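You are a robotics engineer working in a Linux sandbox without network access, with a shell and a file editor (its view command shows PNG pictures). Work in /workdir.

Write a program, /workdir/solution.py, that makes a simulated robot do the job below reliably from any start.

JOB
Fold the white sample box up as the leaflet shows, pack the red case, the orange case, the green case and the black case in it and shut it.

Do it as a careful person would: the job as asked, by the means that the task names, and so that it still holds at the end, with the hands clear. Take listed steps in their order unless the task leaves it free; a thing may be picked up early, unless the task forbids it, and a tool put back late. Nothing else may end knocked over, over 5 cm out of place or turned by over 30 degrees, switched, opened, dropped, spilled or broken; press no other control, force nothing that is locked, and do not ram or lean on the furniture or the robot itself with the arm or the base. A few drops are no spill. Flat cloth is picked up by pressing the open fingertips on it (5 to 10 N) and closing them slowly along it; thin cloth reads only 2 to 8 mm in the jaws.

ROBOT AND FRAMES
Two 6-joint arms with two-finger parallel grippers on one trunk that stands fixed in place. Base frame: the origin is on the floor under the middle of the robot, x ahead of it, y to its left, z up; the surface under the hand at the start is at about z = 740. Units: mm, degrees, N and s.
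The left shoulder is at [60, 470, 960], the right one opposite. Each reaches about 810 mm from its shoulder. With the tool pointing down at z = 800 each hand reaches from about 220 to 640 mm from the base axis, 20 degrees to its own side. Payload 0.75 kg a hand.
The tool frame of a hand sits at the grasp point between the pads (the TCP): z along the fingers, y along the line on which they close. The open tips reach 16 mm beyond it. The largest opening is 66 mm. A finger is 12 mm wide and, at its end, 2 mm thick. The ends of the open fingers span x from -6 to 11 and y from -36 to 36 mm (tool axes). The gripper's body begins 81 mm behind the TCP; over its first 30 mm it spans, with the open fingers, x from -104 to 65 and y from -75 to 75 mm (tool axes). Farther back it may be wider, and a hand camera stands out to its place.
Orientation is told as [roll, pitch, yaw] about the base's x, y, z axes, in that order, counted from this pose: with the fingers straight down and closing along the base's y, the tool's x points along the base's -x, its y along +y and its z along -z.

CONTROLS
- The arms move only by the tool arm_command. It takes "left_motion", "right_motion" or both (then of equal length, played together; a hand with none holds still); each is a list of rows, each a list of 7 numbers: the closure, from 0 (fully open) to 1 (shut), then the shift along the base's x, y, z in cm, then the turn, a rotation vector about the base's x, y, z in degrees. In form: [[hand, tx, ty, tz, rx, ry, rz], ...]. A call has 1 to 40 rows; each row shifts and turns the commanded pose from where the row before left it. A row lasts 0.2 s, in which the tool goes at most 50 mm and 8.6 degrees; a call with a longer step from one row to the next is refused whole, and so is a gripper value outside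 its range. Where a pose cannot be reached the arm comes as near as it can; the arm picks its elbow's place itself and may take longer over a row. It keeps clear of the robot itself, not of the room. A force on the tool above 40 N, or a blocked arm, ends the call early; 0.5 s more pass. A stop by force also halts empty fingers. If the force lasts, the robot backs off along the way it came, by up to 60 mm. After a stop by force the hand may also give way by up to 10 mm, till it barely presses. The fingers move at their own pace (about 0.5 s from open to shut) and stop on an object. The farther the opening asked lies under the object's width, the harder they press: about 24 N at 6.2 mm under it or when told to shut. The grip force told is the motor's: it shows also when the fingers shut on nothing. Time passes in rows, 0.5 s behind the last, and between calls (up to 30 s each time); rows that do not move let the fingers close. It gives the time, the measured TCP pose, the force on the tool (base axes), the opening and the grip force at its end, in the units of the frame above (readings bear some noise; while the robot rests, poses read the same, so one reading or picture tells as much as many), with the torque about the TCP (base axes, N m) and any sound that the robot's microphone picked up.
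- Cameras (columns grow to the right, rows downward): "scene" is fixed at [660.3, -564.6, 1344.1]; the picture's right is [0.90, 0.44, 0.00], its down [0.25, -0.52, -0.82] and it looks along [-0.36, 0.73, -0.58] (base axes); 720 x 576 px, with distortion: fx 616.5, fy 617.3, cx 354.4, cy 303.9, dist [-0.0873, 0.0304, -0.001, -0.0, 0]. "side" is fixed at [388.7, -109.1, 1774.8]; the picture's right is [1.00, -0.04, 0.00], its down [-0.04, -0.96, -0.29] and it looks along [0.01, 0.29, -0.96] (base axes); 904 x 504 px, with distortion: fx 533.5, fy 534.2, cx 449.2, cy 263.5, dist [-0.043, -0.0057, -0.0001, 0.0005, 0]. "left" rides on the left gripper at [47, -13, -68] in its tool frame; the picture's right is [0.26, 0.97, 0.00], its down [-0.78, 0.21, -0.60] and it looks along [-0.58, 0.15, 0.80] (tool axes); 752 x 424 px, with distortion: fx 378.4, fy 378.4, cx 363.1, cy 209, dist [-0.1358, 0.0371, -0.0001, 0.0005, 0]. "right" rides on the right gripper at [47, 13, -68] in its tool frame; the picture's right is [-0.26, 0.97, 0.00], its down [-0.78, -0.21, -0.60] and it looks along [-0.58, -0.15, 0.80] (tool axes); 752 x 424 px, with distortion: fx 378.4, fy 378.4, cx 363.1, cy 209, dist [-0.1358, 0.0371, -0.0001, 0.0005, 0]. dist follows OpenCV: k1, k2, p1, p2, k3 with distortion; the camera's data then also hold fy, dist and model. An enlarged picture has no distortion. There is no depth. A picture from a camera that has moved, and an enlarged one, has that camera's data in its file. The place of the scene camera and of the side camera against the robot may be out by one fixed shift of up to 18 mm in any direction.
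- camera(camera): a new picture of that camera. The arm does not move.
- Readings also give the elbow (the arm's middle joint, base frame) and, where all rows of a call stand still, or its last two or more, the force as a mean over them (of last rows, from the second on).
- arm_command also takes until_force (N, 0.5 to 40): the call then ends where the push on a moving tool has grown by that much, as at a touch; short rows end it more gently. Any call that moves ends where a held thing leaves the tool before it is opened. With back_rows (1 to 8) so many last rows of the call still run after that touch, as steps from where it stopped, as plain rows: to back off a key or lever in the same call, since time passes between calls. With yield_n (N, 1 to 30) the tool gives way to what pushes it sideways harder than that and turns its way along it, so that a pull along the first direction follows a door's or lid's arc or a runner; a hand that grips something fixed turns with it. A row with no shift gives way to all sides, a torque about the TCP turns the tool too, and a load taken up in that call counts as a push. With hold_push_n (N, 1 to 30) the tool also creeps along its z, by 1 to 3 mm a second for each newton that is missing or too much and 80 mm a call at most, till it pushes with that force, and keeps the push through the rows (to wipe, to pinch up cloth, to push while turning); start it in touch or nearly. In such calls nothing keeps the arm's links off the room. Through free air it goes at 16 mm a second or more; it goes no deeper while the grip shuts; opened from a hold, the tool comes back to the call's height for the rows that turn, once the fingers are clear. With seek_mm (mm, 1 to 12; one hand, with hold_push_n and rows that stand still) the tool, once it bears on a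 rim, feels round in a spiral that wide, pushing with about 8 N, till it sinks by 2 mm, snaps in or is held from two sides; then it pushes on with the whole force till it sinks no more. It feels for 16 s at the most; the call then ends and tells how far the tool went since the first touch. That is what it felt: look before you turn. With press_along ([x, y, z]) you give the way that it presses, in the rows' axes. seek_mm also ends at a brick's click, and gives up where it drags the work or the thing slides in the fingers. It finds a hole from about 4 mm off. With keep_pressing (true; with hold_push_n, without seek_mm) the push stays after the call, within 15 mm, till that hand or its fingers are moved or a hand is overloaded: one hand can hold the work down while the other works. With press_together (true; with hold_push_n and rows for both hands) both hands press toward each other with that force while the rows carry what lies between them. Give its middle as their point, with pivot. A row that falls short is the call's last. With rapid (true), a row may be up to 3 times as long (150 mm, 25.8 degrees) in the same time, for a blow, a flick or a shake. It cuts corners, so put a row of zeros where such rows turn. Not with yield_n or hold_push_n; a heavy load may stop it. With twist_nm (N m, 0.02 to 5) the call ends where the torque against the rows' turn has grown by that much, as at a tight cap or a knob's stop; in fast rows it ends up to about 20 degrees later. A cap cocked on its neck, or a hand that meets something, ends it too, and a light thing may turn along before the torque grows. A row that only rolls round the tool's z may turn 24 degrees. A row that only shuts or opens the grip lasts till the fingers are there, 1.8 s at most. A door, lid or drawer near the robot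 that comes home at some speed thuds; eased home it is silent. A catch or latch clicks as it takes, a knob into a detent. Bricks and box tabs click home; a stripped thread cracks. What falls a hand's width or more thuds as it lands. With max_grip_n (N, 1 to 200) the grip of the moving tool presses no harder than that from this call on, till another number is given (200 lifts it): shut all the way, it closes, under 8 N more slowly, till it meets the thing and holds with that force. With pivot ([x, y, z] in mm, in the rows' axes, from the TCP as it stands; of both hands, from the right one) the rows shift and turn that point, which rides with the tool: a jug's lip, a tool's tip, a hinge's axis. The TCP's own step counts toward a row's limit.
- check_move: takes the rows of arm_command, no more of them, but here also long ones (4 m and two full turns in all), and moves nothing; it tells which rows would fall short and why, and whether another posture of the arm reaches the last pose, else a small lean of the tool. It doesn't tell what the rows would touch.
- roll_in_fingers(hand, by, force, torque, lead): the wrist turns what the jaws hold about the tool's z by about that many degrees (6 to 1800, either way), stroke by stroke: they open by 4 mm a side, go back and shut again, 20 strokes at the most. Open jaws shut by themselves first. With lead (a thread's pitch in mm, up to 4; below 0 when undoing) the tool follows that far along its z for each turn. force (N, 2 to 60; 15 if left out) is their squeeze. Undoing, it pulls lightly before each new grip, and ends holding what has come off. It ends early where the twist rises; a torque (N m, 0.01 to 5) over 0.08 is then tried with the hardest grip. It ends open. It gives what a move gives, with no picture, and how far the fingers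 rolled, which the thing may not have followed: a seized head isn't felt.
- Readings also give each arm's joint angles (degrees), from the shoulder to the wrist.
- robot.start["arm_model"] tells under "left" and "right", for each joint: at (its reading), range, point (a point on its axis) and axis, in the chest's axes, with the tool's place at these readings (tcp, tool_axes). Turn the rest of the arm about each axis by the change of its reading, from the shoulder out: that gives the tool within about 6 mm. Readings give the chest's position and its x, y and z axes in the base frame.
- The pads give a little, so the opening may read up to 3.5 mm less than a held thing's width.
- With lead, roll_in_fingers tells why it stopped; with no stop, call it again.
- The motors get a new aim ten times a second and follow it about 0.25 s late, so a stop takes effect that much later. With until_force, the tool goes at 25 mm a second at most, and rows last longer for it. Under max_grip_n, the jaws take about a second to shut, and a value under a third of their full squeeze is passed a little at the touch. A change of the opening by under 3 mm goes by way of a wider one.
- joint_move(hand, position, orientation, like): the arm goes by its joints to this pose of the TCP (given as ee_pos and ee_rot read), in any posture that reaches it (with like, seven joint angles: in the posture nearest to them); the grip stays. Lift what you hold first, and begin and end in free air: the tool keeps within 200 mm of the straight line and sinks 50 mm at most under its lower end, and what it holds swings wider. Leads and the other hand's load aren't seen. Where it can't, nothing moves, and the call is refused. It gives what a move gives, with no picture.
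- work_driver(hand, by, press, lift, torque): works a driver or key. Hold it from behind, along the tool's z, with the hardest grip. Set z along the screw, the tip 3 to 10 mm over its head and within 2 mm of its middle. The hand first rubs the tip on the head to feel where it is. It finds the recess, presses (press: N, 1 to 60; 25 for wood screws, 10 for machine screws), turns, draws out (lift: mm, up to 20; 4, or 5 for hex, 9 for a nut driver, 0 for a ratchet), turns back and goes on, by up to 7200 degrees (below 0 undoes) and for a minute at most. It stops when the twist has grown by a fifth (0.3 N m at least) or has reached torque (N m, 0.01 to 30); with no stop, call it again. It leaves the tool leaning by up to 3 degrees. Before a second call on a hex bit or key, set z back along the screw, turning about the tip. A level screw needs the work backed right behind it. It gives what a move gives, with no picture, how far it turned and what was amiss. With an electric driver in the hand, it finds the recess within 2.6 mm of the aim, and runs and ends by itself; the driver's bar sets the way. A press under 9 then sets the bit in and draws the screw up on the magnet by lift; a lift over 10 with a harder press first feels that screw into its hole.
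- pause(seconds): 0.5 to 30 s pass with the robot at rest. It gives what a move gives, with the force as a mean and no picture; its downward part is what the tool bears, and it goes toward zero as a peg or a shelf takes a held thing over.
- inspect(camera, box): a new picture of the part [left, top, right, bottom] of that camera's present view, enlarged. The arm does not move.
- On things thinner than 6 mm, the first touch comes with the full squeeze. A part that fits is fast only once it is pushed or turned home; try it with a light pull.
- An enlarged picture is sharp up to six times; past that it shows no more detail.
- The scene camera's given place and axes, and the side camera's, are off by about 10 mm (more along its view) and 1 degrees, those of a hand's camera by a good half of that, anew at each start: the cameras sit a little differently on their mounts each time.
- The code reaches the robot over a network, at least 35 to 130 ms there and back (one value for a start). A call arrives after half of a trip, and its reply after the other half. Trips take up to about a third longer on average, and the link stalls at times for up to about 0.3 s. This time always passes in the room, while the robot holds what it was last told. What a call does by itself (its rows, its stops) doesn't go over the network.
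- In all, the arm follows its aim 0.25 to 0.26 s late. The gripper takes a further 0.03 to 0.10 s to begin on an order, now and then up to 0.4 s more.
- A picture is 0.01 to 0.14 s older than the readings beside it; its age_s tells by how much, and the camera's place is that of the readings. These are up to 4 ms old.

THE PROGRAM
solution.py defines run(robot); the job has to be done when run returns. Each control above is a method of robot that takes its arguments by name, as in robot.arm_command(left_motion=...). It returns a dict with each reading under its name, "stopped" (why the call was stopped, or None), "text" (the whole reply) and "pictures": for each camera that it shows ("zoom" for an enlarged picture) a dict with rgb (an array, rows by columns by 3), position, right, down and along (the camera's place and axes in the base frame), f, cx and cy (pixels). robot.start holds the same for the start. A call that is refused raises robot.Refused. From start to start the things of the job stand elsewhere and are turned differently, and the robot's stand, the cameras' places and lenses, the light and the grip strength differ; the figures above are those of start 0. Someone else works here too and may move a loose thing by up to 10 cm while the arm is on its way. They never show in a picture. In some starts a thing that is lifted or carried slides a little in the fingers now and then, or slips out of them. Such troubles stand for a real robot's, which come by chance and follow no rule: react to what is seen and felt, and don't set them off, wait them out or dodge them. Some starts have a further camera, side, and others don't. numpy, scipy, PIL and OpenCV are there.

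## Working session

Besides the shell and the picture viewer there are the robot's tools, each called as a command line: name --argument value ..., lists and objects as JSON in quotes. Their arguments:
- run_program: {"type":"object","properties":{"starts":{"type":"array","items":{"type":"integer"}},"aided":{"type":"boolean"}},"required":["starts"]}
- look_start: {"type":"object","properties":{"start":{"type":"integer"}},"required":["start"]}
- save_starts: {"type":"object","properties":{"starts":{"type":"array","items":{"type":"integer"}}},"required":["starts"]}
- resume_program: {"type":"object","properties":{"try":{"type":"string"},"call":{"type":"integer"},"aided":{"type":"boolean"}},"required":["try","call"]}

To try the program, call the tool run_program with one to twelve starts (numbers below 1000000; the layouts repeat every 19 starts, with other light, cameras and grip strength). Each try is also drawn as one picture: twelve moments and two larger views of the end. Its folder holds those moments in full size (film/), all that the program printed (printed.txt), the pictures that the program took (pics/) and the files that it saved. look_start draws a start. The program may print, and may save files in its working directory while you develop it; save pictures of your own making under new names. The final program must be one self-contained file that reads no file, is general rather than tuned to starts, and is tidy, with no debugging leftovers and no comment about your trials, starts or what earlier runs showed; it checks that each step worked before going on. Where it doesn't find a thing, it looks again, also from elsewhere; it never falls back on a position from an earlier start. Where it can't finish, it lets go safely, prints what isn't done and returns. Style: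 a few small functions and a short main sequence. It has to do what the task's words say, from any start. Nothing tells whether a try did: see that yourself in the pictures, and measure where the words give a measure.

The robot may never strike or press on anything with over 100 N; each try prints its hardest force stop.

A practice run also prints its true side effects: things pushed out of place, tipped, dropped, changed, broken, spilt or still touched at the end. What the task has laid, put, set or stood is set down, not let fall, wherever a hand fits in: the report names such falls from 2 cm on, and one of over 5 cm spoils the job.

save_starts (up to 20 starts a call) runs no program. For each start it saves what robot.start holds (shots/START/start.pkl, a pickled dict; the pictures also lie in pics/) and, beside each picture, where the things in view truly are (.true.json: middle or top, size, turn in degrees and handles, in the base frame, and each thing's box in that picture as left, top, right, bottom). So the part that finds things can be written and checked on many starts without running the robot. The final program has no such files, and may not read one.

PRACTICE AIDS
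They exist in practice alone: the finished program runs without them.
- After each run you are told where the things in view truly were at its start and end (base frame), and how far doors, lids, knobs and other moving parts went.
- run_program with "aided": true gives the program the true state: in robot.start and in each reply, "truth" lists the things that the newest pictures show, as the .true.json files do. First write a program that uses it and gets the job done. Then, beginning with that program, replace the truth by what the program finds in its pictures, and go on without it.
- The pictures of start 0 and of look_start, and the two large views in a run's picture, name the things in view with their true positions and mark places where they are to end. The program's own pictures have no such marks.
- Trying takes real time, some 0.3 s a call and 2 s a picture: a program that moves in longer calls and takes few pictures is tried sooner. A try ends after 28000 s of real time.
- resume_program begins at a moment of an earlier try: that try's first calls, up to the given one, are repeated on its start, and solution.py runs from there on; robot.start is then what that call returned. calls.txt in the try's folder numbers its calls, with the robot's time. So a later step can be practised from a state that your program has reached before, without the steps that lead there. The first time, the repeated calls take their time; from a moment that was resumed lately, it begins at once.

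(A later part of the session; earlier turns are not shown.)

```bash
cd /workdir && cat src/d_see.py src/e_fold.py
```

```text
# ---------------------------------------------------------------- seeing
SURE = .55                                  # share of the box's edges that a picture must confirm


def camera_pose(picture):
    return frame(np.array([picture['right'], picture['down'], picture['along']]).T, picture['position'])


def project(picture, camera, points):
    p = (np.asarray(points) - camera[:3, 3]) @ camera[:3, :3]
    depth = np.maximum(p[..., 2], 1e-3)
    x, y = p[..., 0] / depth, p[..., 1] / depth
    k1, k2, p1, p2, k3 = picture.get('dist', np.zeros(5))
    r = np.minimum(x * x + y * y, 3)
    scale = 1 + r * (k1 + r * (k2 + r * k3))
    u = x * scale + 2 * p1 * x * y + p2 * (r + 2 * x * x)
    v = y * scale + 2 * p2 * x * y + p1 * (r + 2 * y * y)
    return np.stack([picture['f'] * u + picture['cx'], picture.get('fy', picture['f']) * v + picture['cy']], -1)


def sample(image, pixels):
    pixels = np.clip(pixels, -9, 9999).astype('f4')
    return cv2.remap(image, pixels[..., 0], pixels[..., 1], cv2.INTER_LINEAR, borderMode=cv2.BORDER_REPLICATE)


def disc(size):
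    return cv2.getStructuringElement(cv2.MORPH_ELLIPSE, (size, size))


class View:
    """A picture prepared for finding the card's edges."""

    def __init__(self, picture):
        self.picture = picture
        rgb = picture['rgb'].astype('f4')
        blue = cv2.GaussianBlur(rgb[..., 2], (0, 0), .8)
        top = np.percentile(blue, 97)
        self.white = blue / top
        self.bright = cv2.GaussianBlur(rgb.max(2), (0, 0), .8) / top
        dark = cv2.morphologyEx((self.bright < .36).astype('u1'), cv2.MORPH_OPEN, disc(13))
        self.robot = cv2.dilate(dark, disc(9))

    def normals(self, camera, points, along, outward):
        """Pixels of edge points, the edges' normals there, and pixels moved along them per mm in x, y, z."""
        pixels = project(self.picture, camera, points)
        slopes = np.stack([project(self.picture, camera, points + e * .1) - pixels for e in np.eye(3)], 2) * 10
        tangent = unit(np.einsum('nij,nj->ni', slopes, along))
        normal = np.c_[tangent[:, 1], -tangent[:, 0]]
        normal *= np.sign(np.einsum('ni,nij,nj->n', normal, slopes, outward))[:, None]
        return pixels, normal, np.einsum('ni,nij->nj', normal, slopes)

    def inside(self, pixels):
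        return ((pixels > 3) & (pixels < np.array(self.white.shape[::-1]) - 4)).all(-1)

    def steps(self, pixels, normal, reach, fingers=False):
        """Distance along each normal to the likeliest step from light to dark, and whether there is one."""
        span = np.arange(-np.ceil(reach.max()) - 2, np.ceil(reach.max()) + 2.1, .5)
        line = pixels[:, None] + normal[:, None] * span[:, None]
        value = sample(np.minimum(self.bright, .6) if fingers else self.white, line)
        drop, span, rows = value[:, :-4] - value[:, 4:], span[2:-2], np.arange(len(pixels))
        drop = drop * (self.inside(line) & (fingers | (sample(self.robot, line) == 0)))[:, 2:-2]
        nearness = np.where(abs(span) <= reach[:, None], 1 - .5 * (span / reach[:, None]) ** 2, 0)
        best = np.clip(np.argmax((np.minimum(drop, .22) + .05 * drop) * nearness, 1), 2, len(span) - 3)
        for _ in range(3):
            uphill = np.sign(drop[rows, best + 1] - drop[rows, best - 1]).astype(int)
            best = np.clip(best + uphill * (drop[rows, best + uphill] > drop[rows, best]), 2, len(span) - 3)
        a, b, c = (drop[rows, best + k] for k in (-1, 0, 1))
        offset = span[best] + .25 * np.clip((a - c) / (a - 2 * b + c - 1e-9), -2, 2)
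        return offset, (b > .07) & (a > 0) & (c > 0) & (abs(offset) < reach + 1)


class World:
    """Joint estimate of the box's pose, its crease angles and the errors of arms and cameras."""
    POSE, ANGLES = slice(0, 6), slice(6, 20)
    ERRORS = {'left': slice(20, 37), 'right': slice(37, 54), 'scene': slice(54, 60), 'side': slice(60, 66)}

    def __init__(self, robot):
        self.robot = robot
        self.state = np.zeros(66)
        fixed = [12, 12, 20, 1, 1, 1]
        self.cov = np.diag(np.r_[np.zeros(20), ARM_SIGMA, ARM_SIGMA, fixed, fixed] ** 2)
        self.arms = {side: Arm(robot, side, self.state[self.ERRORS[side]]) for side in ('left', 'right')}

    def box(self, state=None):
        s = self.state if state is None else state
        return frame(turn([s[3], s[4], 0]) @ turn(Z * s[5]), s[:3])

    def frames(self, state=None):
        s = self.state if state is None else state
        return panel_frames(self.box(s), s[self.ANGLES])

    def angle(self, name):
        return self.state[5 + NAMES.index(name)]

    def expect(self, name, angle, sigma):
        k = 5 + NAMES.index(name)
        self.state[k], self.cov[k], self.cov[:, k] = angle, 0, 0
        self.cov[k, k] = sigma ** 2

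    def loosen(self, shift, spin):
        """Allow for the box having slid on the table."""
        self.cov[[0, 1, 5], [0, 1, 5]] += np.array([shift, shift, spin]) ** 2
        k = 6 + np.flatnonzero(CARRIED_BY[1:] @ (abs(self.state[self.ANGLES]) > 3))
        self.cov[k, k] += 1.5 ** 2

    def place(self, x, y, yaw, shift, spin):
        self.state[self.POSE] = x, y, TABLE + HALF, 0, 0, yaw
        self.cov[self.POSE], self.cov[:, self.POSE] = 0, 0
        self.loosen(shift, spin)

    def camera(self, name, picture, state=None):
        errors = (self.state if state is None else state)[self.ERRORS[name]]
        if name not in self.arms:
            return camera_pose(picture) @ frame(turn(errors[3:]), errors[:3])
        arm = self.arms[name]
        q = solve_joints(arm.shoulder, camera_pose(picture) @ np.linalg.inv(arm.mount))
        return arm.true_tool(q, errors) @ arm.true_mount(errors)

    def pose_slopes(self, pose_of, state, part):
        """A pose, and how it shifts and turns with each number of one part of the state."""
        pose, slopes = pose_of(state), np.zeros((6, len(state)))
        for k in range(len(state))[part]:
            slopes[:, k] = gap(pose, pose_of(state + .05 * (np.arange(len(state)) == k))) / .05
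        return pose, slopes

    @staticmethod
    def rigid_rows(slope, points, centre):
        return np.c_[slope, np.radians(np.cross(points - centre, slope))]

    def card_rows(self, name, view, state):
        """Pixels and normals of the visible card edges, and how they move with the state."""
        camera, slopes = self.pose_slopes(lambda s: self.camera(name, view.picture, s), state, self.ERRORS[name])
        frames = self.frames(state)
        owners, points, along, outward = box_edges(frames, camera)
        pixels, normal, slope = view.normals(camera, points, along, outward)
        rows = -self.rigid_rows(slope, points, camera[:3, 3]) @ slopes
        rows[:, self.POSE] = self.rigid_rows(slope, points, state[:3])
        for k, panel in enumerate(NAMES[1:]):
            point, axis = crease(panel)
            moment = self.rigid_rows(slope, points, apply(frames[k + 1], point))[:, 3:]
            rows[:, 6 + k] = moment @ frames[k + 1][:3, :3] @ axis * CARRIED_BY[owners, k]
        keep = view.inside(pixels) & (sample(view.robot, pixels[None])[0] == 0) if len(pixels) else []
        return pixels[keep], normal[keep], rows[keep], owners[keep]

    def finger_rows(self, name, view, state):
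        arm, part = self.arms[name], self.ERRORS[name]
        mount, slopes = self.pose_slopes(lambda s: arm.true_mount(s[part]), state, part)
        points, along, inward = finger_edges(arm.width)
        pixels, normal, slope = view.normals(mount, points, along, inward)
        rows, keep = -self.rigid_rows(slope, points, mount[:3, 3]) @ slopes, view.inside(pixels)
        return pixels[keep], normal[keep], rows[keep], np.zeros(keep.sum(), int)

    def fit(self, name, view, state, fingers=False, widest=45.):
        """Pull the estimate onto the edges in a picture; gives state, covariance, and hits per edge point."""
        cov = self.cov
        for limit in [r for r in (45, 45, 30, 30, 20, 20, 14, 10, 10, 7, 5, 4, 3, 3) if r <= widest]:
            pixels, normal, rows, owners = (self.finger_rows if fingers else self.card_rows)(name, view, state)
            if len(pixels) < 12:
                return self.state, self.cov, np.zeros(0, bool), np.zeros(0, int)
            spread = np.sqrt(np.einsum('ij,ij->i', rows @ self.cov, rows))
            reach = np.minimum(3 + 2.5 * spread, limit)
            offset, found = view.steps(pixels, normal, reach, fingers)
            target, miss = offset + rows @ (state - self.state), offset * .5
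            for _ in range(4):
                weight = found / (1 + (miss / (reach / 4)) ** 2) / (1 + reach / 3) ** 2
                cov = np.linalg.solve(np.eye(len(state)) + self.cov @ (rows.T * weight) @ rows, self.cov)
                change = cov @ rows.T @ (weight * target)
                miss = target - rows @ change
            state = self.state + change
        return state, (cov + cov.T) / 2, found & (abs(miss) < 1.3), owners

    def search(self, name, view, shift, spin):
        """The few poses of the box, this near to the present one, whose edges best match the picture."""
        camera = self.camera(name, view.picture)
        _, points, _, outward = (part[::2] for part in box_edges(self.frames(), camera))
        shifts = np.stack(np.meshgrid(*[np.arange(-shift, shift + 1, 4.)] * 2, [0.]), -1).reshape(-1, 1, 3)
        found = []
        for yaw in np.arange(-spin, spin + 1, 2.):
            turned = about(self.state[:3], Z * yaw)
            inner, outer = (project(view.picture, camera, apply(turned, points + outward * d) + shifts) for d in (-3, 3))
            clear = view.inside(outer) & (sample(view.robot, outer) == 0)
            score = ((np.clip(sample(view.white, inner) - sample(view.white, outer), 0, .25) - .08) * clear).sum(1)
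            found.append((score.max(), yaw, *shifts[score.argmax(), 0, :2]))
        peaks = [f for k, f in enumerate(found) if f == max(found[max(k - 2, 0):k + 3])]
        return [self.state + np.r_[x, y, 0, 0, 0, yaw, np.zeros(60)] for _, yaw, x, y in sorted(peaks)[-2:]]

    def look(self, name, fingers=False, guesses=({},), sigma=6., wide=None):
        """Take a picture and update the estimate, trying each guess at the crease angles.
        Gives the share of the edges that lie where they should."""
        view = View(self.robot.camera(camera=name)['pictures'][name])
        if name in self.arms:
            k = np.arange(66)[self.ERRORS[name]][:11]
            self.cov[k, k] += np.r_[.03, .03, .03, .08, .08, .08, 0, 0, .3, .3, .3] ** 2
        if fingers:
            state, cov, hits, _ = self.fit(name, view, self.state.copy(), True)
            if hits.sum() > .45 * max(len(hits), 30):
                self.state[:], self.cov = state, cov
            DEBUG(self, name, view, state, hits.mean(), len(hits), True)
        if wide:
            self.loosen(wide[0] / 2, wide[1] / 2)
        fits, watched = [], [NAMES.index(panel) for panel in guesses[0]]
        for guess in guesses:
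            for panel, angle in guess.items():
                self.expect(panel, angle, sigma)
            for start in self.search(name, view, *wide) if wide else [self.state.copy()]:
                state, cov, hits, owners = self.fit(name, view, start, widest=20 if wide else 45)
                own = hits[CARRIED_BY[owners][:, np.array(watched, int) - 1].any(1)] if watched else hits
                share = min(hits.sum() / max(len(hits), 30), own.sum() / max(len(own), 16))
                fits.append((hits.sum() - .5 * len(hits) + 30 * (share > SURE), share, state.copy(), cov, len(hits)))
        _, share, state, cov, count = max(fits, key=lambda fit: fit[0])
        if share > SURE:
            self.state[:], self.cov = state, cov
        DEBUG(self, name, view, state, share, count, False)
        return share > SURE
# ---------------------------------------------------------------- folding
# A path is a list of stages; a stage is a speed and a list of (fingertip pose, opening, downward push).
INNER, MIDDLE, OUTER = -1, 0, 1


def hinge(frames, name):
    """Frame on a panel's crease: x along it, y toward the panel when flat, z up from its parent."""
    point, axis = crease(name)
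    return frames[NAMES.index(PANELS[name][0])] @ frame(np.array([axis, np.cross(Z, axis), Z]).T, point)


def jaws(place, side, finger, y, z, roll, width, push=0., order=None, shove=0.):
    """Waypoint with one fingertip at (y, z) of a hinge frame; a positive roll raises the outer finger."""
    rotation = turn(X * roll) @ hand_pose(Z, -Z, Y * side)[:3, :3]
    middle = np.array([0, y, z]) - finger * width / 2 * np.array([0, cos(roll), sin(roll)])
    return place @ frame(rotation, middle), width if order is None else order, -push * Z - shove * place[:3, 1]


def perform(arm, path):
    for speed, points in path:
        poses, widths, pushes = zip(*points)
        if speed:
            arm.follow(poses, widths, speed, pushes, free=speed >= 100)
        else:
            arm.swing(poses[0], widths[0])


def opening(length, inside, roll, angle):
    """Opening at which the outer finger touches a flap while the inner one stands this far inside its crease."""
    lead = angle - roll
    at_edge = length * cos(lead) + inside * cos(roll) + HALF * sin(lead) - .1 * (length * sin(lead) - inside * sin(roll))
    at_tip = (HALF + inside * sin(angle) + HALF * cos(angle)) / sin(max(lead, 60))
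    return max(at_edge, at_tip) if lead > 70 else at_edge


def stroke_steps(length, rest, inside, goal):
    """Angle of the flap, roll of the hand and opening in a stroke. The flap's edge sticks to the pad until it is
    steep enough to slide up it."""
    height, steps = max(length * sin(rest) - HALF * cos(rest) - HALF, 0), []
    for roll in np.arange(0, 41 if rest < 8 else 49, 4):
        lead = np.degrees(np.arcsin(min((height + inside * sin(roll)) / length, sin(72))))
        steps.append((roll + lead, roll))
    if lead > 58:
        steps += [(angle, min(roll, 150 - .7 * angle)) for angle in np.arange(roll + lead + 6, 95 + 2 * inside, 6)]
    return [(angle, roll, opening(length, inside, roll, angle)) for angle, roll in steps if angle <= goal]


def springback(peak):
    """Angle that a crease keeps after being bent this far."""
    return max(.56 * (peak - 12), peak - 65)


def between(place, side, inner, outer, push=0., load=0.):
    """Waypoint with the two fingertips at these (y, z) of a hinge frame."""
    span = np.subtract(outer, inner)
    width = min(np.linalg.norm(span), OPEN)
    return jaws(place, side, INNER, *inner, heading(span), width, push, max(width - load, 0))


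def let_go(arm, place, side, inside, roll, by):
    """Open the fingers round the inner one, so that the flap springs back without dragging the box, and rise."""
    def at(width, z=HALF, push=0., order=None):
        return jaws(place, side, INNER, -inside, z, roll, min(width, OPEN), push, order)

    widths = np.linspace(arm.width, min(arm.width + by, OPEN), int(by / 5) + 2)
    perform(arm, [(90, [at(widths[0], push=8, order=arm.grip)] + [at(width, push=8) for width in widths[1:]] +
                   [at(widths[-1], 6), jaws(place, side, INNER, -inside, 60, min(roll, 20), OPEN)])])


def stroke(arm, place, side, length, rest, goal, hold=0):
    """One finger holds the card down inside a crease while the other takes the flap by its edge and folds it over.
    Gives the angle that the flap should have reached."""
    inside = min(OPEN - 5 - length * cos(rest) - HALF * sin(rest), length - 3)
    first, width = np.interp(rest, [2, 6, 15], [-2.8, -2, -.5]), stroke_steps(length, rest, inside, goal)[0][2]
    push, wide = np.interp(rest, [8, 20, 40], [24, 20, 15]), 5. * (rest > 8)

    def at(roll, width, order=None, z=HALF, force=None, out=0., shove=0.):
        return jaws(place, side, INNER, out - inside, z, roll, width, push if force is None else force, order, shove)

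    perform(arm, [(0, [at(first, OPEN, z=65, force=0, out=wide)]),
                  (100, [at(first, OPEN, z=28, force=0, out=wide), at(first, OPEN, z=9, force=0)])])
    arm.settle(at(first, OPEN, z=9)[0], 3., 1)
    perform(arm, [(50, [at(first, OPEN, z=1, force=0), at(first, OPEN, force=16)])])
    push += np.clip(17 - arm.force[2], -3, 12)
    if rest < 22:
        for _ in range(3):
            order = (arm.width if arm.squeeze > 2 else min(width, arm.grip - 2)) - 4.6
            perform(arm, [(90, [at(first, order + 4.6, order)])])
            if arm.squeeze > (10 if rest < 8 else 6):
                break
        held = apply(np.linalg.inv(place), arm.tip[:3, 3])[1] - arm.width / 2
        inside -= np.clip(width - arm.width + .5, -3, 6)
        place = place @ frame(origin=Y * (held + inside))
    steps = stroke_steps(length, rest, inside, goal)
    for part in (steps[:5], steps[4:8], steps[7:]) if rest < 30 else [steps]:
        spare = arm.width - part[0][2] if rest < 22 or part[0][1] else 0
        points = [at(roll, w + spare, min(w + spare - np.interp(roll, [0, 45], [4.6, 3.2]), arm.grip), shove=2)
                  for _, roll, w in part[1:]]
        perform(arm, [(np.interp(rest, [8, 35], [28, 55]), points)])
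        if rest < 8 and arm.width < arm.grip + .5:
            break
    steps = part
    angle, roll, _ = steps[-1]
    if hold:
        arm.robot.pause(seconds=hold)
    let_go(arm, place, side, inside, roll, np.interp(angle, [40, 90, 140], [8, 20, 45]))
    return angle


def sweep(arm, place, side, length, rest, goal, thick=HALF, hold=0):
    """Fold a flap that already stands right over, the outer fingertip circling the crease."""
    inner = (-min(length + 4, OPEN - 3 - length * (cos(rest) - .1)), HALF)

    def at(angle, push=14.):
        radius, off = np.interp(angle, [rest, 100, 180], [12, 26, 28]), np.interp(angle, [rest, 100], [12, thick + .5])
        return between(place, side, inner, radius * np.array([cos(angle), sin(angle)]) +
                       off * np.array([sin(angle), -cos(angle)]), push)

    def open_at(z, push=0., wide=0.):
        return jaws(place, side, INNER, inner[0] + wide, z, 1, OPEN, push)

    perform(arm, [(0, [open_at(75, wide=9)]), (100, [open_at(28, wide=9), open_at(9, wide=1)]), (40, [open_at(1), open_at(1, 13)]),
                  (55, [at(angle) for angle in np.linspace(rest + 10, goal, 14)])])
    log('  sweep',arm.width,arm.squeeze,np.linalg.norm(arm.force).round(),'d %.0f'%inner[0])
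    if hold:
        arm.robot.pause(seconds=hold)
    perform(arm, [(90, [at(angle, 9) for angle in np.linspace(goal, 85, 8)] + [jaws(place, side, INNER, inner[0], 5, 15, OPEN)]),
                  (100, [jaws(place, side, INNER, inner[0], 70, 10, OPEN)])])


def roll_path(place, side, front, rim, inner):
    """The inner finger turns the inner wall over the ears and down while the outer one backs the front wall."""
    def at(wall, top, bend, clear=0., push=0., load=0.):
        def ray(angle, length):
            return length * np.array([cos(angle), sin(angle)])
        slope = wall + bend
        a = ray(wall, 43.1) + ray(wall + top, 6.7) + ray(slope, np.interp(bend, [100, 150], [32, 29])) + ray(slope - 90, HALF + clear)
        roll = max(wall - 90, -24)
        width = (ray(wall - 90, 1) @ (ray(wall - 90, HALF + clear / 3) - a)) / cos(wall - 90 - roll)
        return jaws(place, side, INNER, *a, roll, width, push, max(width - load, 0))

    first = rim + inner
    steps = [at(np.interp(k, [0, .3, .7, 1], [front, max(front, 70), 86, 90]), np.interp(k, [.5, 1], [rim, max(rim, 64)]),
                first + (180 - first) * k, push=4) for k in np.linspace(0, 1, 11)]
    return [at(front, rim, first, 35), at(front, rim, first, 8)] + steps + [at(90, 90, 180, push=6, load=10)]


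def ear_path(box, name, rest, flip, goal=132.):
    """One finger stands on the bottom inside a corner while the other sweeps the ear round toward it."""
    corner = np.sign(PANELS[name][1])
    stand = np.array([22., 32.])

    def at(angle, z=HALF, push=14., wide=0.):
        reach, off = np.interp(angle, [-8, 130], [15, 37]), np.interp(angle, [-8, 130], [21, 2])
        sweep = reach * np.array([sin(angle), -cos(angle)]) - off * np.array([cos(angle), sin(angle)])
        a, b = ((np.array([86.5, 65.7]) - p) * corner for p in (stand, sweep))
        place = box @ frame(turn(Z * (heading(b - a) - 90)), np.r_[a, 0])
        return jaws(place, corner.prod() * flip, INNER, wide, z, 5, min(np.linalg.norm(b - a) + wide, OPEN), push)

    start, back = min(rest - 3, 50), np.linspace(goal, 45, 10)
    return [(0, [at(start, 70, 0, 13)]), (100, [at(start, 22, 0, 13), at(start, 8, 0, 2)]), (50, [at(start, 1, 0), at(start)]),
            (80, [at(angle) for angle in np.linspace(start, goal, 16)]),
            (110, [at(angle) for angle in back] + [at(45, 5, 0), at(45, 70, 0)])]
```

```bash
cd /workdir && cat src/dev.py exp.py; cat build.sh c2.sh dm.sh lib.py
```

```text
# ---- development harness
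import pickle, sys, time, os, traceback
np.set_printoptions(precision=1, suppress=True, linewidth=220)
TRUE={'right side':'side+','left side':'side-','right front ear':'front ear+','left front ear':'front ear-','right back ear':'back ear+','left back ear':'back ear-','front wall':'front','wall top':'rim','inner wall':'inner','back wall':'back','lid':'lid','right lid wing':'wing+','left lid wing':'wing-','lid flap':'flap'}
SHORT=dict(zip(NAMES,'B s+ s- fe+ fe- be+ be- F rim in bk lid w+ w- flap'.split()))
class Rob:
    def __init__(s,r): s.r=r; s.n=0; s.start=r.start; s.Refused=r.Refused; s.last=r.start; s.truth=r.start.get('truth'); s.clock=0; s.trace=[]
    def __getattr__(s,k):
        def f(**kw):
            s.n+=1; r=getattr(s.r,k)(**kw); s.last=r; s.clock=r.get('clock',s.clock)
            if r.get('pictures'): s.truth=r.get('truth')
            if k=='arm_command':
                extra=[' '.join(l for l in r['text'].split('chest axes')[-1].split('\n')[1:] if not l.startswith('stops so far'))]
                if extra and extra[0].strip(): log('   !!',extra[0].strip()[:300])
            return r
        return f
RB=None; LOG=None
def log(*a):
    if LOG: print('[%d %.0fs]'%(RB.n,RB.clock),*a,file=LOG,flush=True)
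    else: print(*a)
def truth_angles():
    return {TRUE[t['name'][17:]]:t['now'] for t in RB.truth or [] if t['name'][17:] in TRUE}
def truth_box():
    for t in RB.truth or []:
        if t['name']=='white sample box': return t
def tstr():
    b=truth_box(); a=truth_angles()
    return ('T(%d %d %d y%d t%d) '%(*b['centre'],b['yaw'],b['tilt']) if b else '')+' '.join('%s=%.0f'%(SHORT[k],a[k]) for k in NAMES if k in a and abs(a[k])>.7)
def overlay(w,name,view,state):
    im=view.picture['rgb'][...,::-1].copy(); C=w.camera(name,view.picture,state)
    P=[(project(view.picture,C,box_edges(w.frames(state),C)[1]),(0,0,255))]
    if name in w.arms: P.append((project(view.picture,w.arms[name].true_mount(state[w.ERRORS[name]]),finger_edges(w.arms[name].width)[0]),(0,255,0)))
    for U,c in P:
        for u in U:
            if abs(u).max()<3000: cv2.circle(im,(int(u[0]*8),int(u[1]*8)),8,c,-1,cv2.LINE_AA,3)
    return im
def DEBUG(w,name,view,state,share,n,fingers):
    if RB is None: return
    if fingers: log('fingers',name,'%.2f/%d'%(share,n),state[w.ERRORS[name]][11:]); return
    log('look',name,'%.2f/%d'%(share,n),state[[0,1,5]],' '.join('%s=%.0f'%(SHORT[k],a) for k,a in zip(NAMES[1:],state[6:20]) if abs(a)>.7),'|',tstr())
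    os.makedirs('dbg',exist_ok=True); cv2.imwrite('dbg/%03d_%s.jpg'%(RB.n,name),overlay(w,name,view,state))
def dump(w):
    return dict(n=RB.n,state=w.state.copy(),cov=w.cov.copy(),arms={k:{a:b for a,b in v.__dict__.items() if a not in('robot','errors')} for k,v in w.arms.items()},extra={a:b for a,b in w.__dict__.items() if a not in ('robot','state','cov','arms')})
def ckpt(w,name):
    RB.pause(seconds=.5)
    pickle.dump(dump(w),open('ck_%s.pkl'%name,'wb')); log('CKPT',name)
def load(robot,d):
    w=World.__new__(World); w.robot=robot; w.state=d['state'].copy(); w.cov=d['cov'].copy(); w.arms={}; w.__dict__.update(d['extra'])
    for k,v in d['arms'].items():
        a=Arm.__new__(Arm); a.push=np.zeros(3); a.__dict__.update(v); a.robot=robot; a.errors=w.state[w.ERRORS[k]]; w.arms[k]=a
        old=a.reading
        if k+'_ee_pos' in robot.start:
            a.read(robot.start)
            if np.linalg.norm(gap(old,a.reading)[:3])>3: log('RESYNC',k,gap(old,a.reading)); a.resync()
    return w
def begin(robot,path=None):
    global RB,LOG,W
    RB=Rob(robot); LOG=open('log.txt','w')
    if path is None: W=World(RB); return W
    global SNAP
    d=pickle.load(open('/workdir/runs/'+path,'rb')); RB.n=d['n']; W=load(RB,d); SNAP=getattr(W,'pictures',None); return W
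def where(w,a,tag=''):
    B=np.linalg.inv(w.box()); log(tag,a.side,'tip',apply(B,a.tip[:3,3]),'dir',(B@a.tip)[:3,2]*100,'goalerr',B[:3,:3]@gap(a.true_tool(a.goal)@TIP,a.tip)[:3],'f',a.force,'w',a.width,a.squeeze)
def snap(w,cam='scene',centre=(0,20,20),r=170,tag=''):
    pic=SNAP[cam]; C=camera_pose(pic); p=apply(w.box(),centre); u=project(pic,C,p); s=r*pic['f']/np.linalg.norm(p-C[:3,3]); H,W=pic['rgb'].shape[:2]
    b=[int(max(u[0]-s,0)),int(max(u[1]-s*.75,0)),int(min(u[0]+s,W)),int(min(u[1]+s*.75,H))]
    z=RB.inspect(camera=cam,box=b)['pictures']['zoom']; os.makedirs('dbg',exist_ok=True); cv2.imwrite('dbg/%03d_z%s.jpg'%(RB.n,tag),z['rgb'][...,::-1]); log('snap',tag,tstr())
def use_start(n):
    global SNAP
    SNAP=pickle.load(open('/workdir/shots/%d/start.pkl'%n,'rb'))['pictures']
def run(robot):
    try: main(robot)
    except Exception: log("ERR "+" ".join(traceback.format_exc().split("\n")[-5:])[-400:])
def pair(w,a,b,along):
    """Pose and width with the -y finger's lowest corner at a and the +y finger's at b (box frame)."""
    a,b=np.array(a,float),np.array(b,float); T=hand_pose((a+b)/2,along,b-a)
    T[:3,3]+=T[:3,0]*5*np.sign(T[2,0])*min(1,abs(T[2,0])*8)
    return w.box()@T,np.linalg.norm(b-a)
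def tru(w,a,tag=''):
    r=RB.camera(camera=a.side); os.makedirs('dbg',exist_ok=True); cv2.imwrite('dbg/%03d_%s.jpg'%(RB.n,tag),overlay(w,a.side,View(r['pictures'][a.side]),w.state)); log('pic',tag,tstr())
def low(w,p,along,across,width,which=-1):
    """Pose (base frame) with the lowest corner of finger `which` (-1/+1 along across, 0 middle) at p (box frame)."""
    T=hand_pose(p,along,np.array(across,float)); T[:3,3]-=T[:3,1]*which*width/2
    T[:3,3]+=T[:3,0]*5*np.sign(T[2,0])*min(1,abs(T[2,0])*8)
    return w.box()@T
def press(w,a,p,along,across,depth=10):
    a.swing(low(w,np.add(p,[0,0,50]),along,across,0),0); a.follow([low(w,np.add(p,[0,0,8]),along,across,0)]); T=low(w,p,along,across,0); a.follow([T,T],speed=25,push=[Z*0,-Z*depth]); where(w,a,'press')
def ang(tag='',cam='scene'):
    r=RB.camera(camera=cam); log('ang',tag,tstr())
def viewpose(arm,target,dist,along,across):
    T=hand_pose(np.zeros(3),along,np.array(across,float)); C=T@np.linalg.inv(TIP)@arm.true_mount()
    return shifted(T,target-C[:3,3]-dist*unit(C[:3,2]-.25*C[:3,1]))
def calib(w,a):
    c=apply(w.box(),[0,-10,0]); Rz=turn(Z*heading(c-a.shoulder))
    for k,(dist,al,yaw) in enumerate([(270,(0,0,-1),0),(220,(.1,.5,-1),50),(220,(.1,-.5,-1),-50),(200,(-.2,0,-1),0),(200,(.6,0,-1),90)]):
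        T=[viewpose(a,c,dist+far*60,Rz@np.add(al,X*far*.15),Rz@turn(Z*yaw/(1+far))@Y) for far in range(4)]; T=[t for t in T if a.slack(t)>0 and t[2,3]>850]
        if T: a.swing(T[0],66); w.look(a.side,fingers=k==0)
    log(a.errors)
def zoom(a,box,tag):
    z=RB.inspect(camera=a.side,box=box)['pictures']['zoom']; os.makedirs('dbg',exist_ok=True); cv2.imwrite('dbg/%03d_z%s.jpg'%(RB.n,tag),z['rgb'][...,::-1]); log('snap',tag,tstr())
def best_side(a,f):
    return max((1,-1),key=lambda s:min(a.slack(T) for T in f(s))-.1*abs(a.joints_for(f(s)[0])[5]))
def cur_side(a,H):
    return 1 if a.tip[:3,1]@H[:3,1]>0 else -1
def show(w,a,path,pics=True):
    for k,stage in enumerate(path):
        perform(a,[stage]); where(w,a,'st%d'%k)
        if pics is True or (pics and k in pics): tru(w,a,'st%d'%k)
def track(w,a,guesses=({},),sigma=6.,slip=(4,1.5),here=True):
    w.loosen(*slip)
    if here and w.look(a.side,guesses=guesses,sigma=sigma): return
    c=np.r_[np.mean([PANELS[n][1] for n in guesses[0]] or [(0,0)],0)*.8,15]
    for spin in (0,35):
        overview(w,a,c,240,spin)
        if w.look(a.side,guesses=guesses,sigma=sigma,wide=(28,20)): return
    log('LOST'); retruth(w); w.look(a.side)
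def edge_of(w,name,panel,y):
    H=hinge(w.frames(),name); p=apply(np.linalg.inv(H)@w.frames()[NAMES.index(panel)],[0,y,0]); return np.hypot(*p[1:]),heading(p[1:])
def pick_side(a,H,k):
    return best_side(a,lambda s:[jaws(H,s,0,0,10,r,30)[0] for r in (0,45)]) 
def guard(a,f,default):
    try: return f()
    except Failed as e: log('FAIL',e); a.follow([shifted(a.tip,Z*50)],OPEN,free=False); return default
def span(g,rest,step=12): return np.linspace(g+3,rest,int((g+3-rest)/step)+2)
def fold(w,a,name,L,want,goal=146,n=8,x=0,centre=True):
    for k in range(n+1):
        rest=w.angle(name)
        if rest>want: break
        if k==n: raise Failed(name)
        if centre: recentre(w,a)
        H=hinge(w.frames(),name)@frame(origin=X*x); s=pick_side(a,H,k)
        if rest>66 and goal>150: guard(a,lambda:sweep(a,H,s,L,rest,goal),0); reach=goal
        else: reach=guard(a,lambda:stroke(a,H,s,L,rest,goal),goal)
        track(w,a,[{name:x} for x in span(max(springback(reach),rest),rest)])
def ears(w,a):
    for name in ('front ear+','back ear+','back ear-','front ear-'):
        for k in range(3):
            if w.angle(name)>55: break
            if k==2: raise Failed(name)
            recentre(w,a)
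            guard(a,lambda:perform(a,max((ear_path(w.box(),name,w.angle(name),f) for f in (1,-1)),key=lambda P:min(5,*(a.slack(p[0]) for st in P for p in st[1])))),0)
            p=PANELS[name][0]; w.expect(p,w.angle(p),8); track(w,a,[{name:x} for x in (68,35,0)],10,here=False)
def precrease(w,a):
    for k in range(9):
        L,rest=edge_of(w,'rim','inner',-159.2); total=w.angle('rim')+w.angle('inner')
        if total>84: break
        if k==8: raise Failed('roll')
        recentre(w,a,within=35)
        H=hinge(w.frames(),'rim'); s=pick_side(a,H,k)
        if rest>60: guard(a,lambda:sweep(a,H,s,L,rest,180,6,hold=10),0); g=100
        else: reach=guard(a,lambda:stroke(a,H,s,L,rest,150),150); g=max(springback(reach),total)
        r,i=w.angle('rim'),w.angle('inner'); track(w,a,[{'rim':r+(x-total)*k,'inner':i+(x-total)*(1-k)} for x in span(g,total) for k in ((.9,.1) if total<15 else (.8 if r>i else .1,))])
def raise_front(w,a):
    for k in range(6):
        f=w.angle('front')
        if f>47: break
        if k==5: raise Failed('front')
        recentre(w,a,within=35)
        L,rest=edge_of(w,'front','rim',-118.8); H=hinge(w.frames(),'front'); s=pick_side(a,H,0)
        reach=guard(a,lambda:stroke(a,H,s,L+1,max(rest,8.1),103,hold=15*(f>30)),100)
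        track(w,a,[{'front':x} for x in span(max(springback(reach),f),f)])
def start_aided(robot):
    global SNAP
    w=begin(robot); SNAP=w.pictures={k:dict(v,rgb=v['rgb'][...,:1]) for k,v in robot.start['pictures'].items()}
    b=truth_box(); w.place(*b['centre'][:2],b['yaw'],5,1); a=w.arms['left']; calib(w,a); return w,a
def retruth(w,cam='scene'):
    RB.camera(camera=cam); b=truth_box(); w.place(*b['centre'][:2],b['yaw'],3,1.5)
    for k,v in truth_angles().items(): w.expect(k,v,1.5)
def overview(w,a,centre=(0,0,0),dist=260,spin=0):
    c=apply(w.box(),centre); Rz=turn(Z*(heading(c-a.shoulder)+spin)); a.swing(viewpose(a,c,dist,Rz@(0,0,-1),Rz@Y),66)
STATION=np.array([395.,225.])
def drag(w,a,p,yaw,move,spin,width=66,push=15):
    B=w.box(); P=B@frame(turn(Z*yaw),(*p,0)); move=np.r_[move,0]
    def at(k,z,f,s): return jaws(shifted(about(P[:3,3],Z*spin*k)@P,move*k),s,0,0,z,0,width,f)
    s=best_side(a,lambda s:[at(k,HALF,0,s)[0] for k in (0,1)]); pull=unit(move)*min(6,np.linalg.norm(move)/3)
    n=int(abs(spin)/15)+1
    perform(a,[(0,[at(0,70,0,s)]),(100,[at(0,9,0,s)]),(50,[at(0,1,0,s),at(0,HALF,push,s)]),(80,[(T,g,f+pull) for T,g,f in (at(k,HALF,push,s) for k in np.linspace(.1,1,n+1))]+[at(1,HALF,push,s)])])
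    M=a.tip[:3,3]-P[:3,3]; M[2]=0
    perform(a,[(100,[at(1,4,0,s),at(1,70,0,s)])]); E=shifted(about(P[:3,3],Z*spin)@B,M); w.place(*E[:2,3],heading(E[:,0]),3,1+abs(spin)/8)
    overview(w,a); track(w,a)
def recentre(w,a,target=STATION,within=22):
    d=target-w.state[:2]
    if np.linalg.norm(d)>within: log('drag',d); drag(w,a,(0,0),heading(w.box()[:2,3]-a.shoulder[:2])-w.state[5],d,0,30)
def rollover(w,a,pics=True):
    log('est',w.state[6:20]); H=hinge(w.frames(),'front'); P=roll_path(H,cur_side(a,H),*(w.angle(n) for n in('front','rim','inner')))
    perform(a,[(0,P[:1]),(100,P[1:2])]); a.settle(P[1][0],1.5,2)
    for k in range(2,len(P),2):
        perform(a,[(30,P[k:k+2])]); where(w,a,'p%d'%k); snap(w,centre=(0,-60,30),r=120,tag='p%d'%k)
    a.follow([a.tip],35); a.follow([shifted(a.tip,Z*70)],OPEN); snap(w,centre=(0,-60,30),r=120,tag='r')
def stage(name,f,*args):
    try: f(*args); log('DONE',name,tstr())
    except Exception as e:
        log('STAGE FAILED',name," ".join(traceback.format_exc().split("\n")[-4:])[-200:])
        for a in W.arms.values():
            if a.tip[2,3]<850:
                try: a.follow([a.tip],OPEN,free=False); a.follow([shifted(a.tip,Z*70)],free=False)
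                except Exception: log('stuck')
def radial(a,p,tilt=0,spin=0):
    Rz=turn(Z*heading(np.asarray(p)-a.shoulder)); return hand_pose(p,Rz@[sin(tilt),0,-cos(tilt)],Rz@turn(Z*spin)@Y)
def park(a):
    a.swing(radial(a,(380,380,960) if a.side=='left' else (330,-300,960)),OPEN)
def grasp_pose(p,yaw,t,z=743.):
    c=np.array([cos(yaw),sin(yaw),0]); d=np.cross(c,Z)
    return hand_pose(np.r_[p[:2],z+5*abs(sin(t))]+d*7*np.tan(np.radians(t)),d*sin(t)-Z*cos(t),c)
def best_grasp(a,p,yaw):
    rad=heading(np.array(p[:2])-a.shoulder[:2]); off=wrap(4*(yaw-rad))/4
    ok=[(t+.7*m,t,rad+90+off-np.clip(off,-m,m)) for m in (0,8,15) for t in range(0,51,5)]
    return min([g for g in ok if a.slack(grasp_pose(p,g[2],g[1]))>2] or [(999,0,0)])
def carry(a,T,U):
    a.swing(shifted(T,Z*85),OPEN); a.follow([shifted(T,Z*25)]); a.settle(shifted(T,Z*25),2,1); a.follow([T],speed=60); a.settle(T,2,1)
    a.follow([a.tip],38); log('  grip',a.width,a.squeeze)
    a.follow([shifted(T,Z*85)],free=False); a.swing(shifted(U,Z*85)); a.follow([shifted(U,Z*25)]); a.settle(shifted(U,Z*25),1.5,2); a.follow([U],speed=50); log('  put',a.width,a.squeeze,gap(U,a.tip)[:3])
    a.follow([U],53); a.follow([shifted(U,Z*85)])
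RELAY=np.array([440.,15.,748.])
def true_cases(w):
    out={}
    for cam in ('scene',):
        RB.camera(camera=cam); b=truth_box(); off=w.state[:2]-b['centre'][:2]
        for t in RB.truth:
            if t['name']=='case' and abs(apply(np.linalg.inv(w.box()),t['centre'])[:2]).max()>75: out[tuple(t['centre'][:2]+off)]=t['yaw']
    return sorted(out.items(),key=lambda c:np.linalg.norm(c[0]-RELAY[:2]))
def pack(w):
    L,R=w.arms['left'],w.arms['right']; slots=[(-36,32),(36,32),(-36,-24),(36,-24)]; park(L); cal=False
    for k in range(9):
        C=true_cases(w)
        if not C or not slots: break
        p,yaw=C[0]; g={a:best_grasp(a,p,yaw) for a in (L,R)}; log('case',np.array(p),g[L],g[R])
        if g[L][1]<=15 and g[L][0]<99:
            _,t,y=g[L]; U=min((grasp_pose(apply(w.box(),(*slots[0],0)),w.state[5]+f,t,746.5) for f in (0,180)),key=lambda U:abs(L.joints_for(U)[5])); slots.pop(0)
            carry(L,grasp_pose(p,y,t),U); track(w,L); park(L)
        else:
            a=min(g,key=g.get); _,t,y=g[a]
            if a is R and not cal: calib(w,R); cal=True
            rad=heading(RELAY-L.shoulder); carry(a,grasp_pose(p,y,t),grasp_pose(RELAY,rad+(90 if a is L else 180),t)); park(a)
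    return cal
def move_box(w,a,x,y,yaw):
    B=w.box(); E=frame(turn(Z*yaw),(x,y,B[2,3])); opts=[]
    for t in (0,10,20,30):
        for sx in (-1,1):
            for f in (1,-1):
                G=hand_pose((sx*(86.5+25*cos(w.angle('side+' if sx>0 else 'side-'))),5,22),(0,-sin(t),-cos(t)),X*f); opts.append((min(a.slack(B@G),a.slack(E@G),8)-t*.1,G))
    G=max(opts,key=lambda o:o[0])[1]
    a.swing(shifted(B@G,Z*60),36); a.follow([B@G]); a.follow([B@G],0); a.follow([E@G],speed=110,free=False); a.follow([a.tip],36,free=False); a.follow([shifted(a.tip,Z*60)])
    w.place(x,y,yaw,5,3); track(w,a,here=False)
def lid_parts(w,a):
    for name,L in (('flap',35.5),('wing+',34.6),('wing-',34.6)):
        for k in range(8):
            rest=w.angle(name)
            if rest>(93 if name=='flap' else 86): break
            H=hinge(w.frames(),name); s=pick_side(a,H,k)
            if rest>58: reach=166 if name=='flap' else 158; guard(a,lambda:sweep(a,H,s,L,rest,reach),0)
            else: reach=guard(a,lambda:stroke(a,H,s,L,rest,146),146)
            track(w,a,[{name:x} for x in span(max(springback(reach),rest),rest)])
def chain(B,back,lid,r,h):
    ang=np.zeros(14); ang[NAMES.index('back')-1]=back; ang[NAMES.index('lid')-1]=lid
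    return apply(panel_frames(B,ang)[NAMES.index('lid')],(0,112.1+r,h))
def close_lid(w):
    L,R=w.arms['left'],w.arms['right']; park(L); calib(w,R); B=w.box()
    p=apply(B,(-30,-24,18.5)); T=radial(R,p,32); R.swing(shifted(T,Z*70),20); R.follow([shifted(T,Z*10)]); R.follow([T,T],speed=40,push=[Z*0,-Z*14]); where(w,R,'anchor')
    s=best_side(L,lambda s:[B@hand_pose((0,200,50),-Z,Y*s)]); ex=B[:3,0]
    def hand(p,lean,width,finger):
        T=hand_pose(p,turn(ex*lean)@-Z,B[:3,1]*s); T[:3,3]-=T[:3,1]*s*finger*width/2; return T
    P=[hand(chain(B,k,0,126,13),k*.6,0,0) for k in (0,10,20,30)]
    L.swing(shifted(P[0],Z*70),40); L.follow(P[:1]); L.follow(P[:1],0); L.follow(P[1:],speed=70,free=False); snap(w,tag='l30',centre=(0,60,50),r=220)
    L.follow([hand(chain(B,30,0,129,13),18,60,1)],[60],free=False)
    def push(back,lid,r,lean): return hand(chain(B,back,lid,r,-HALF-1),lean,60,1)
    L.follow([hand(chain(B,35,0,130,0),10,60,1),push(45,0,122,0),push(60,0,112,-10),push(75,0,108,-15),push(90,0,105,-15)],speed=70,free=False); snap(w,tag='l90',centre=(0,60,50),r=220)
    L.follow([push(90,12,105,-15),push(90,25,105,-15)],speed=60,free=False); snap(w,tag='l115',centre=(0,60,50),r=220)
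    R.follow([shifted(T,Z*10)],free=False); R.follow([shifted(T,Z*45-T[:3,2]*20),shifted(T,Z*45-T[:3,2]*20-B[:3,1]*120)]); park(R)
    for lid,lean,r in ((45,-20,100),(60,-25,95),(72,-25,92),(82,-25,90),(91,-25,90)):
        L.follow([push(90,lid,r,lean)],speed=40,push=-Z*4,free=False); where(w,L,'lid%d'%lid); snap(w,tag='l%d'%(90+lid),centre=(0,0,40),r=150)
    L.follow([push(90,91,90,-25)],speed=40,push=-Z*14,free=False); RB.pause(seconds=3); snap(w,tag='lp',centre=(0,0,40),r=150)
    L.follow([shifted(L.tip,Z*90)],free=False); snap(w,tag='lr',centre=(0,0,40),r=150); RB.pause(seconds=10); snap(w,tag='lr2',centre=(0,0,40),r=150)
def main(robot):
    w,a=start_aided(robot)
    fold(w,a,'side+',42.8,73); fold(w,a,'side-',42.8,73)
    ears(w,a); stage('crease',precrease,w,a); stage('front',raise_front,w,a); recentre(w,a,STATION+(-25,18),15)
    stage('roll',rollover,w,a); retruth(w); overview(w,a); tru(w,a,'end')
    stage('pack',pack,w); stage('move',move_box,w,a,490,40,20); stage('parts',lid_parts,w,a); stage('lid',close_lid,w)
cat src/[a-k]_*.py src/dev.py ${1:-exp.py} > solution.py; python3 -c "import ast;ast.parse(open('solution.py').read())"
W=600 sh cl.sh $1 | sed -E 's/ [0-9.]+\/[0-9]+ \[[^]]*\][^|]*\|//; s/dir \[[^]]*\]//; s/ +/ /g; s/ be[+-]=[0-9]+//g' | cut -c1-${WW:-200}
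# dm.sh cols scale [glob...]: montage of the newest run's debug pictures
d=$(ls -dt runs/*/ | head -1); c=$1; s=$2; shift; shift; f=""; for g in "${@:-*}"; do f="$f $(ls $d/dbg/$g.jpg)"; done; python3 mont.py v/m.png $c $s $f
import sys,os,pickle,numpy as np,cv2,glob
src=''.join(open(f).read() for f in sorted(glob.glob('/workdir/src/[a-k]_*.py'))+['/workdir/src/dev.py'])
exec(compile(src,'src','exec'))
class R0:
    def __init__(s,n): s.start=pickle.load(open('/workdir/shots/%d/start.pkl'%n,'rb'))
def world(n=18,x=410,y=215,yaw=35,**ang):
    w=World(R0(n)); w.place(x,y,yaw,1,1); return w
def qs(a,path):
    Q=np.array([a.joints_for(p[0]) for st in path for p in st[1]]); return Q.min(0),Q.max(0)
```

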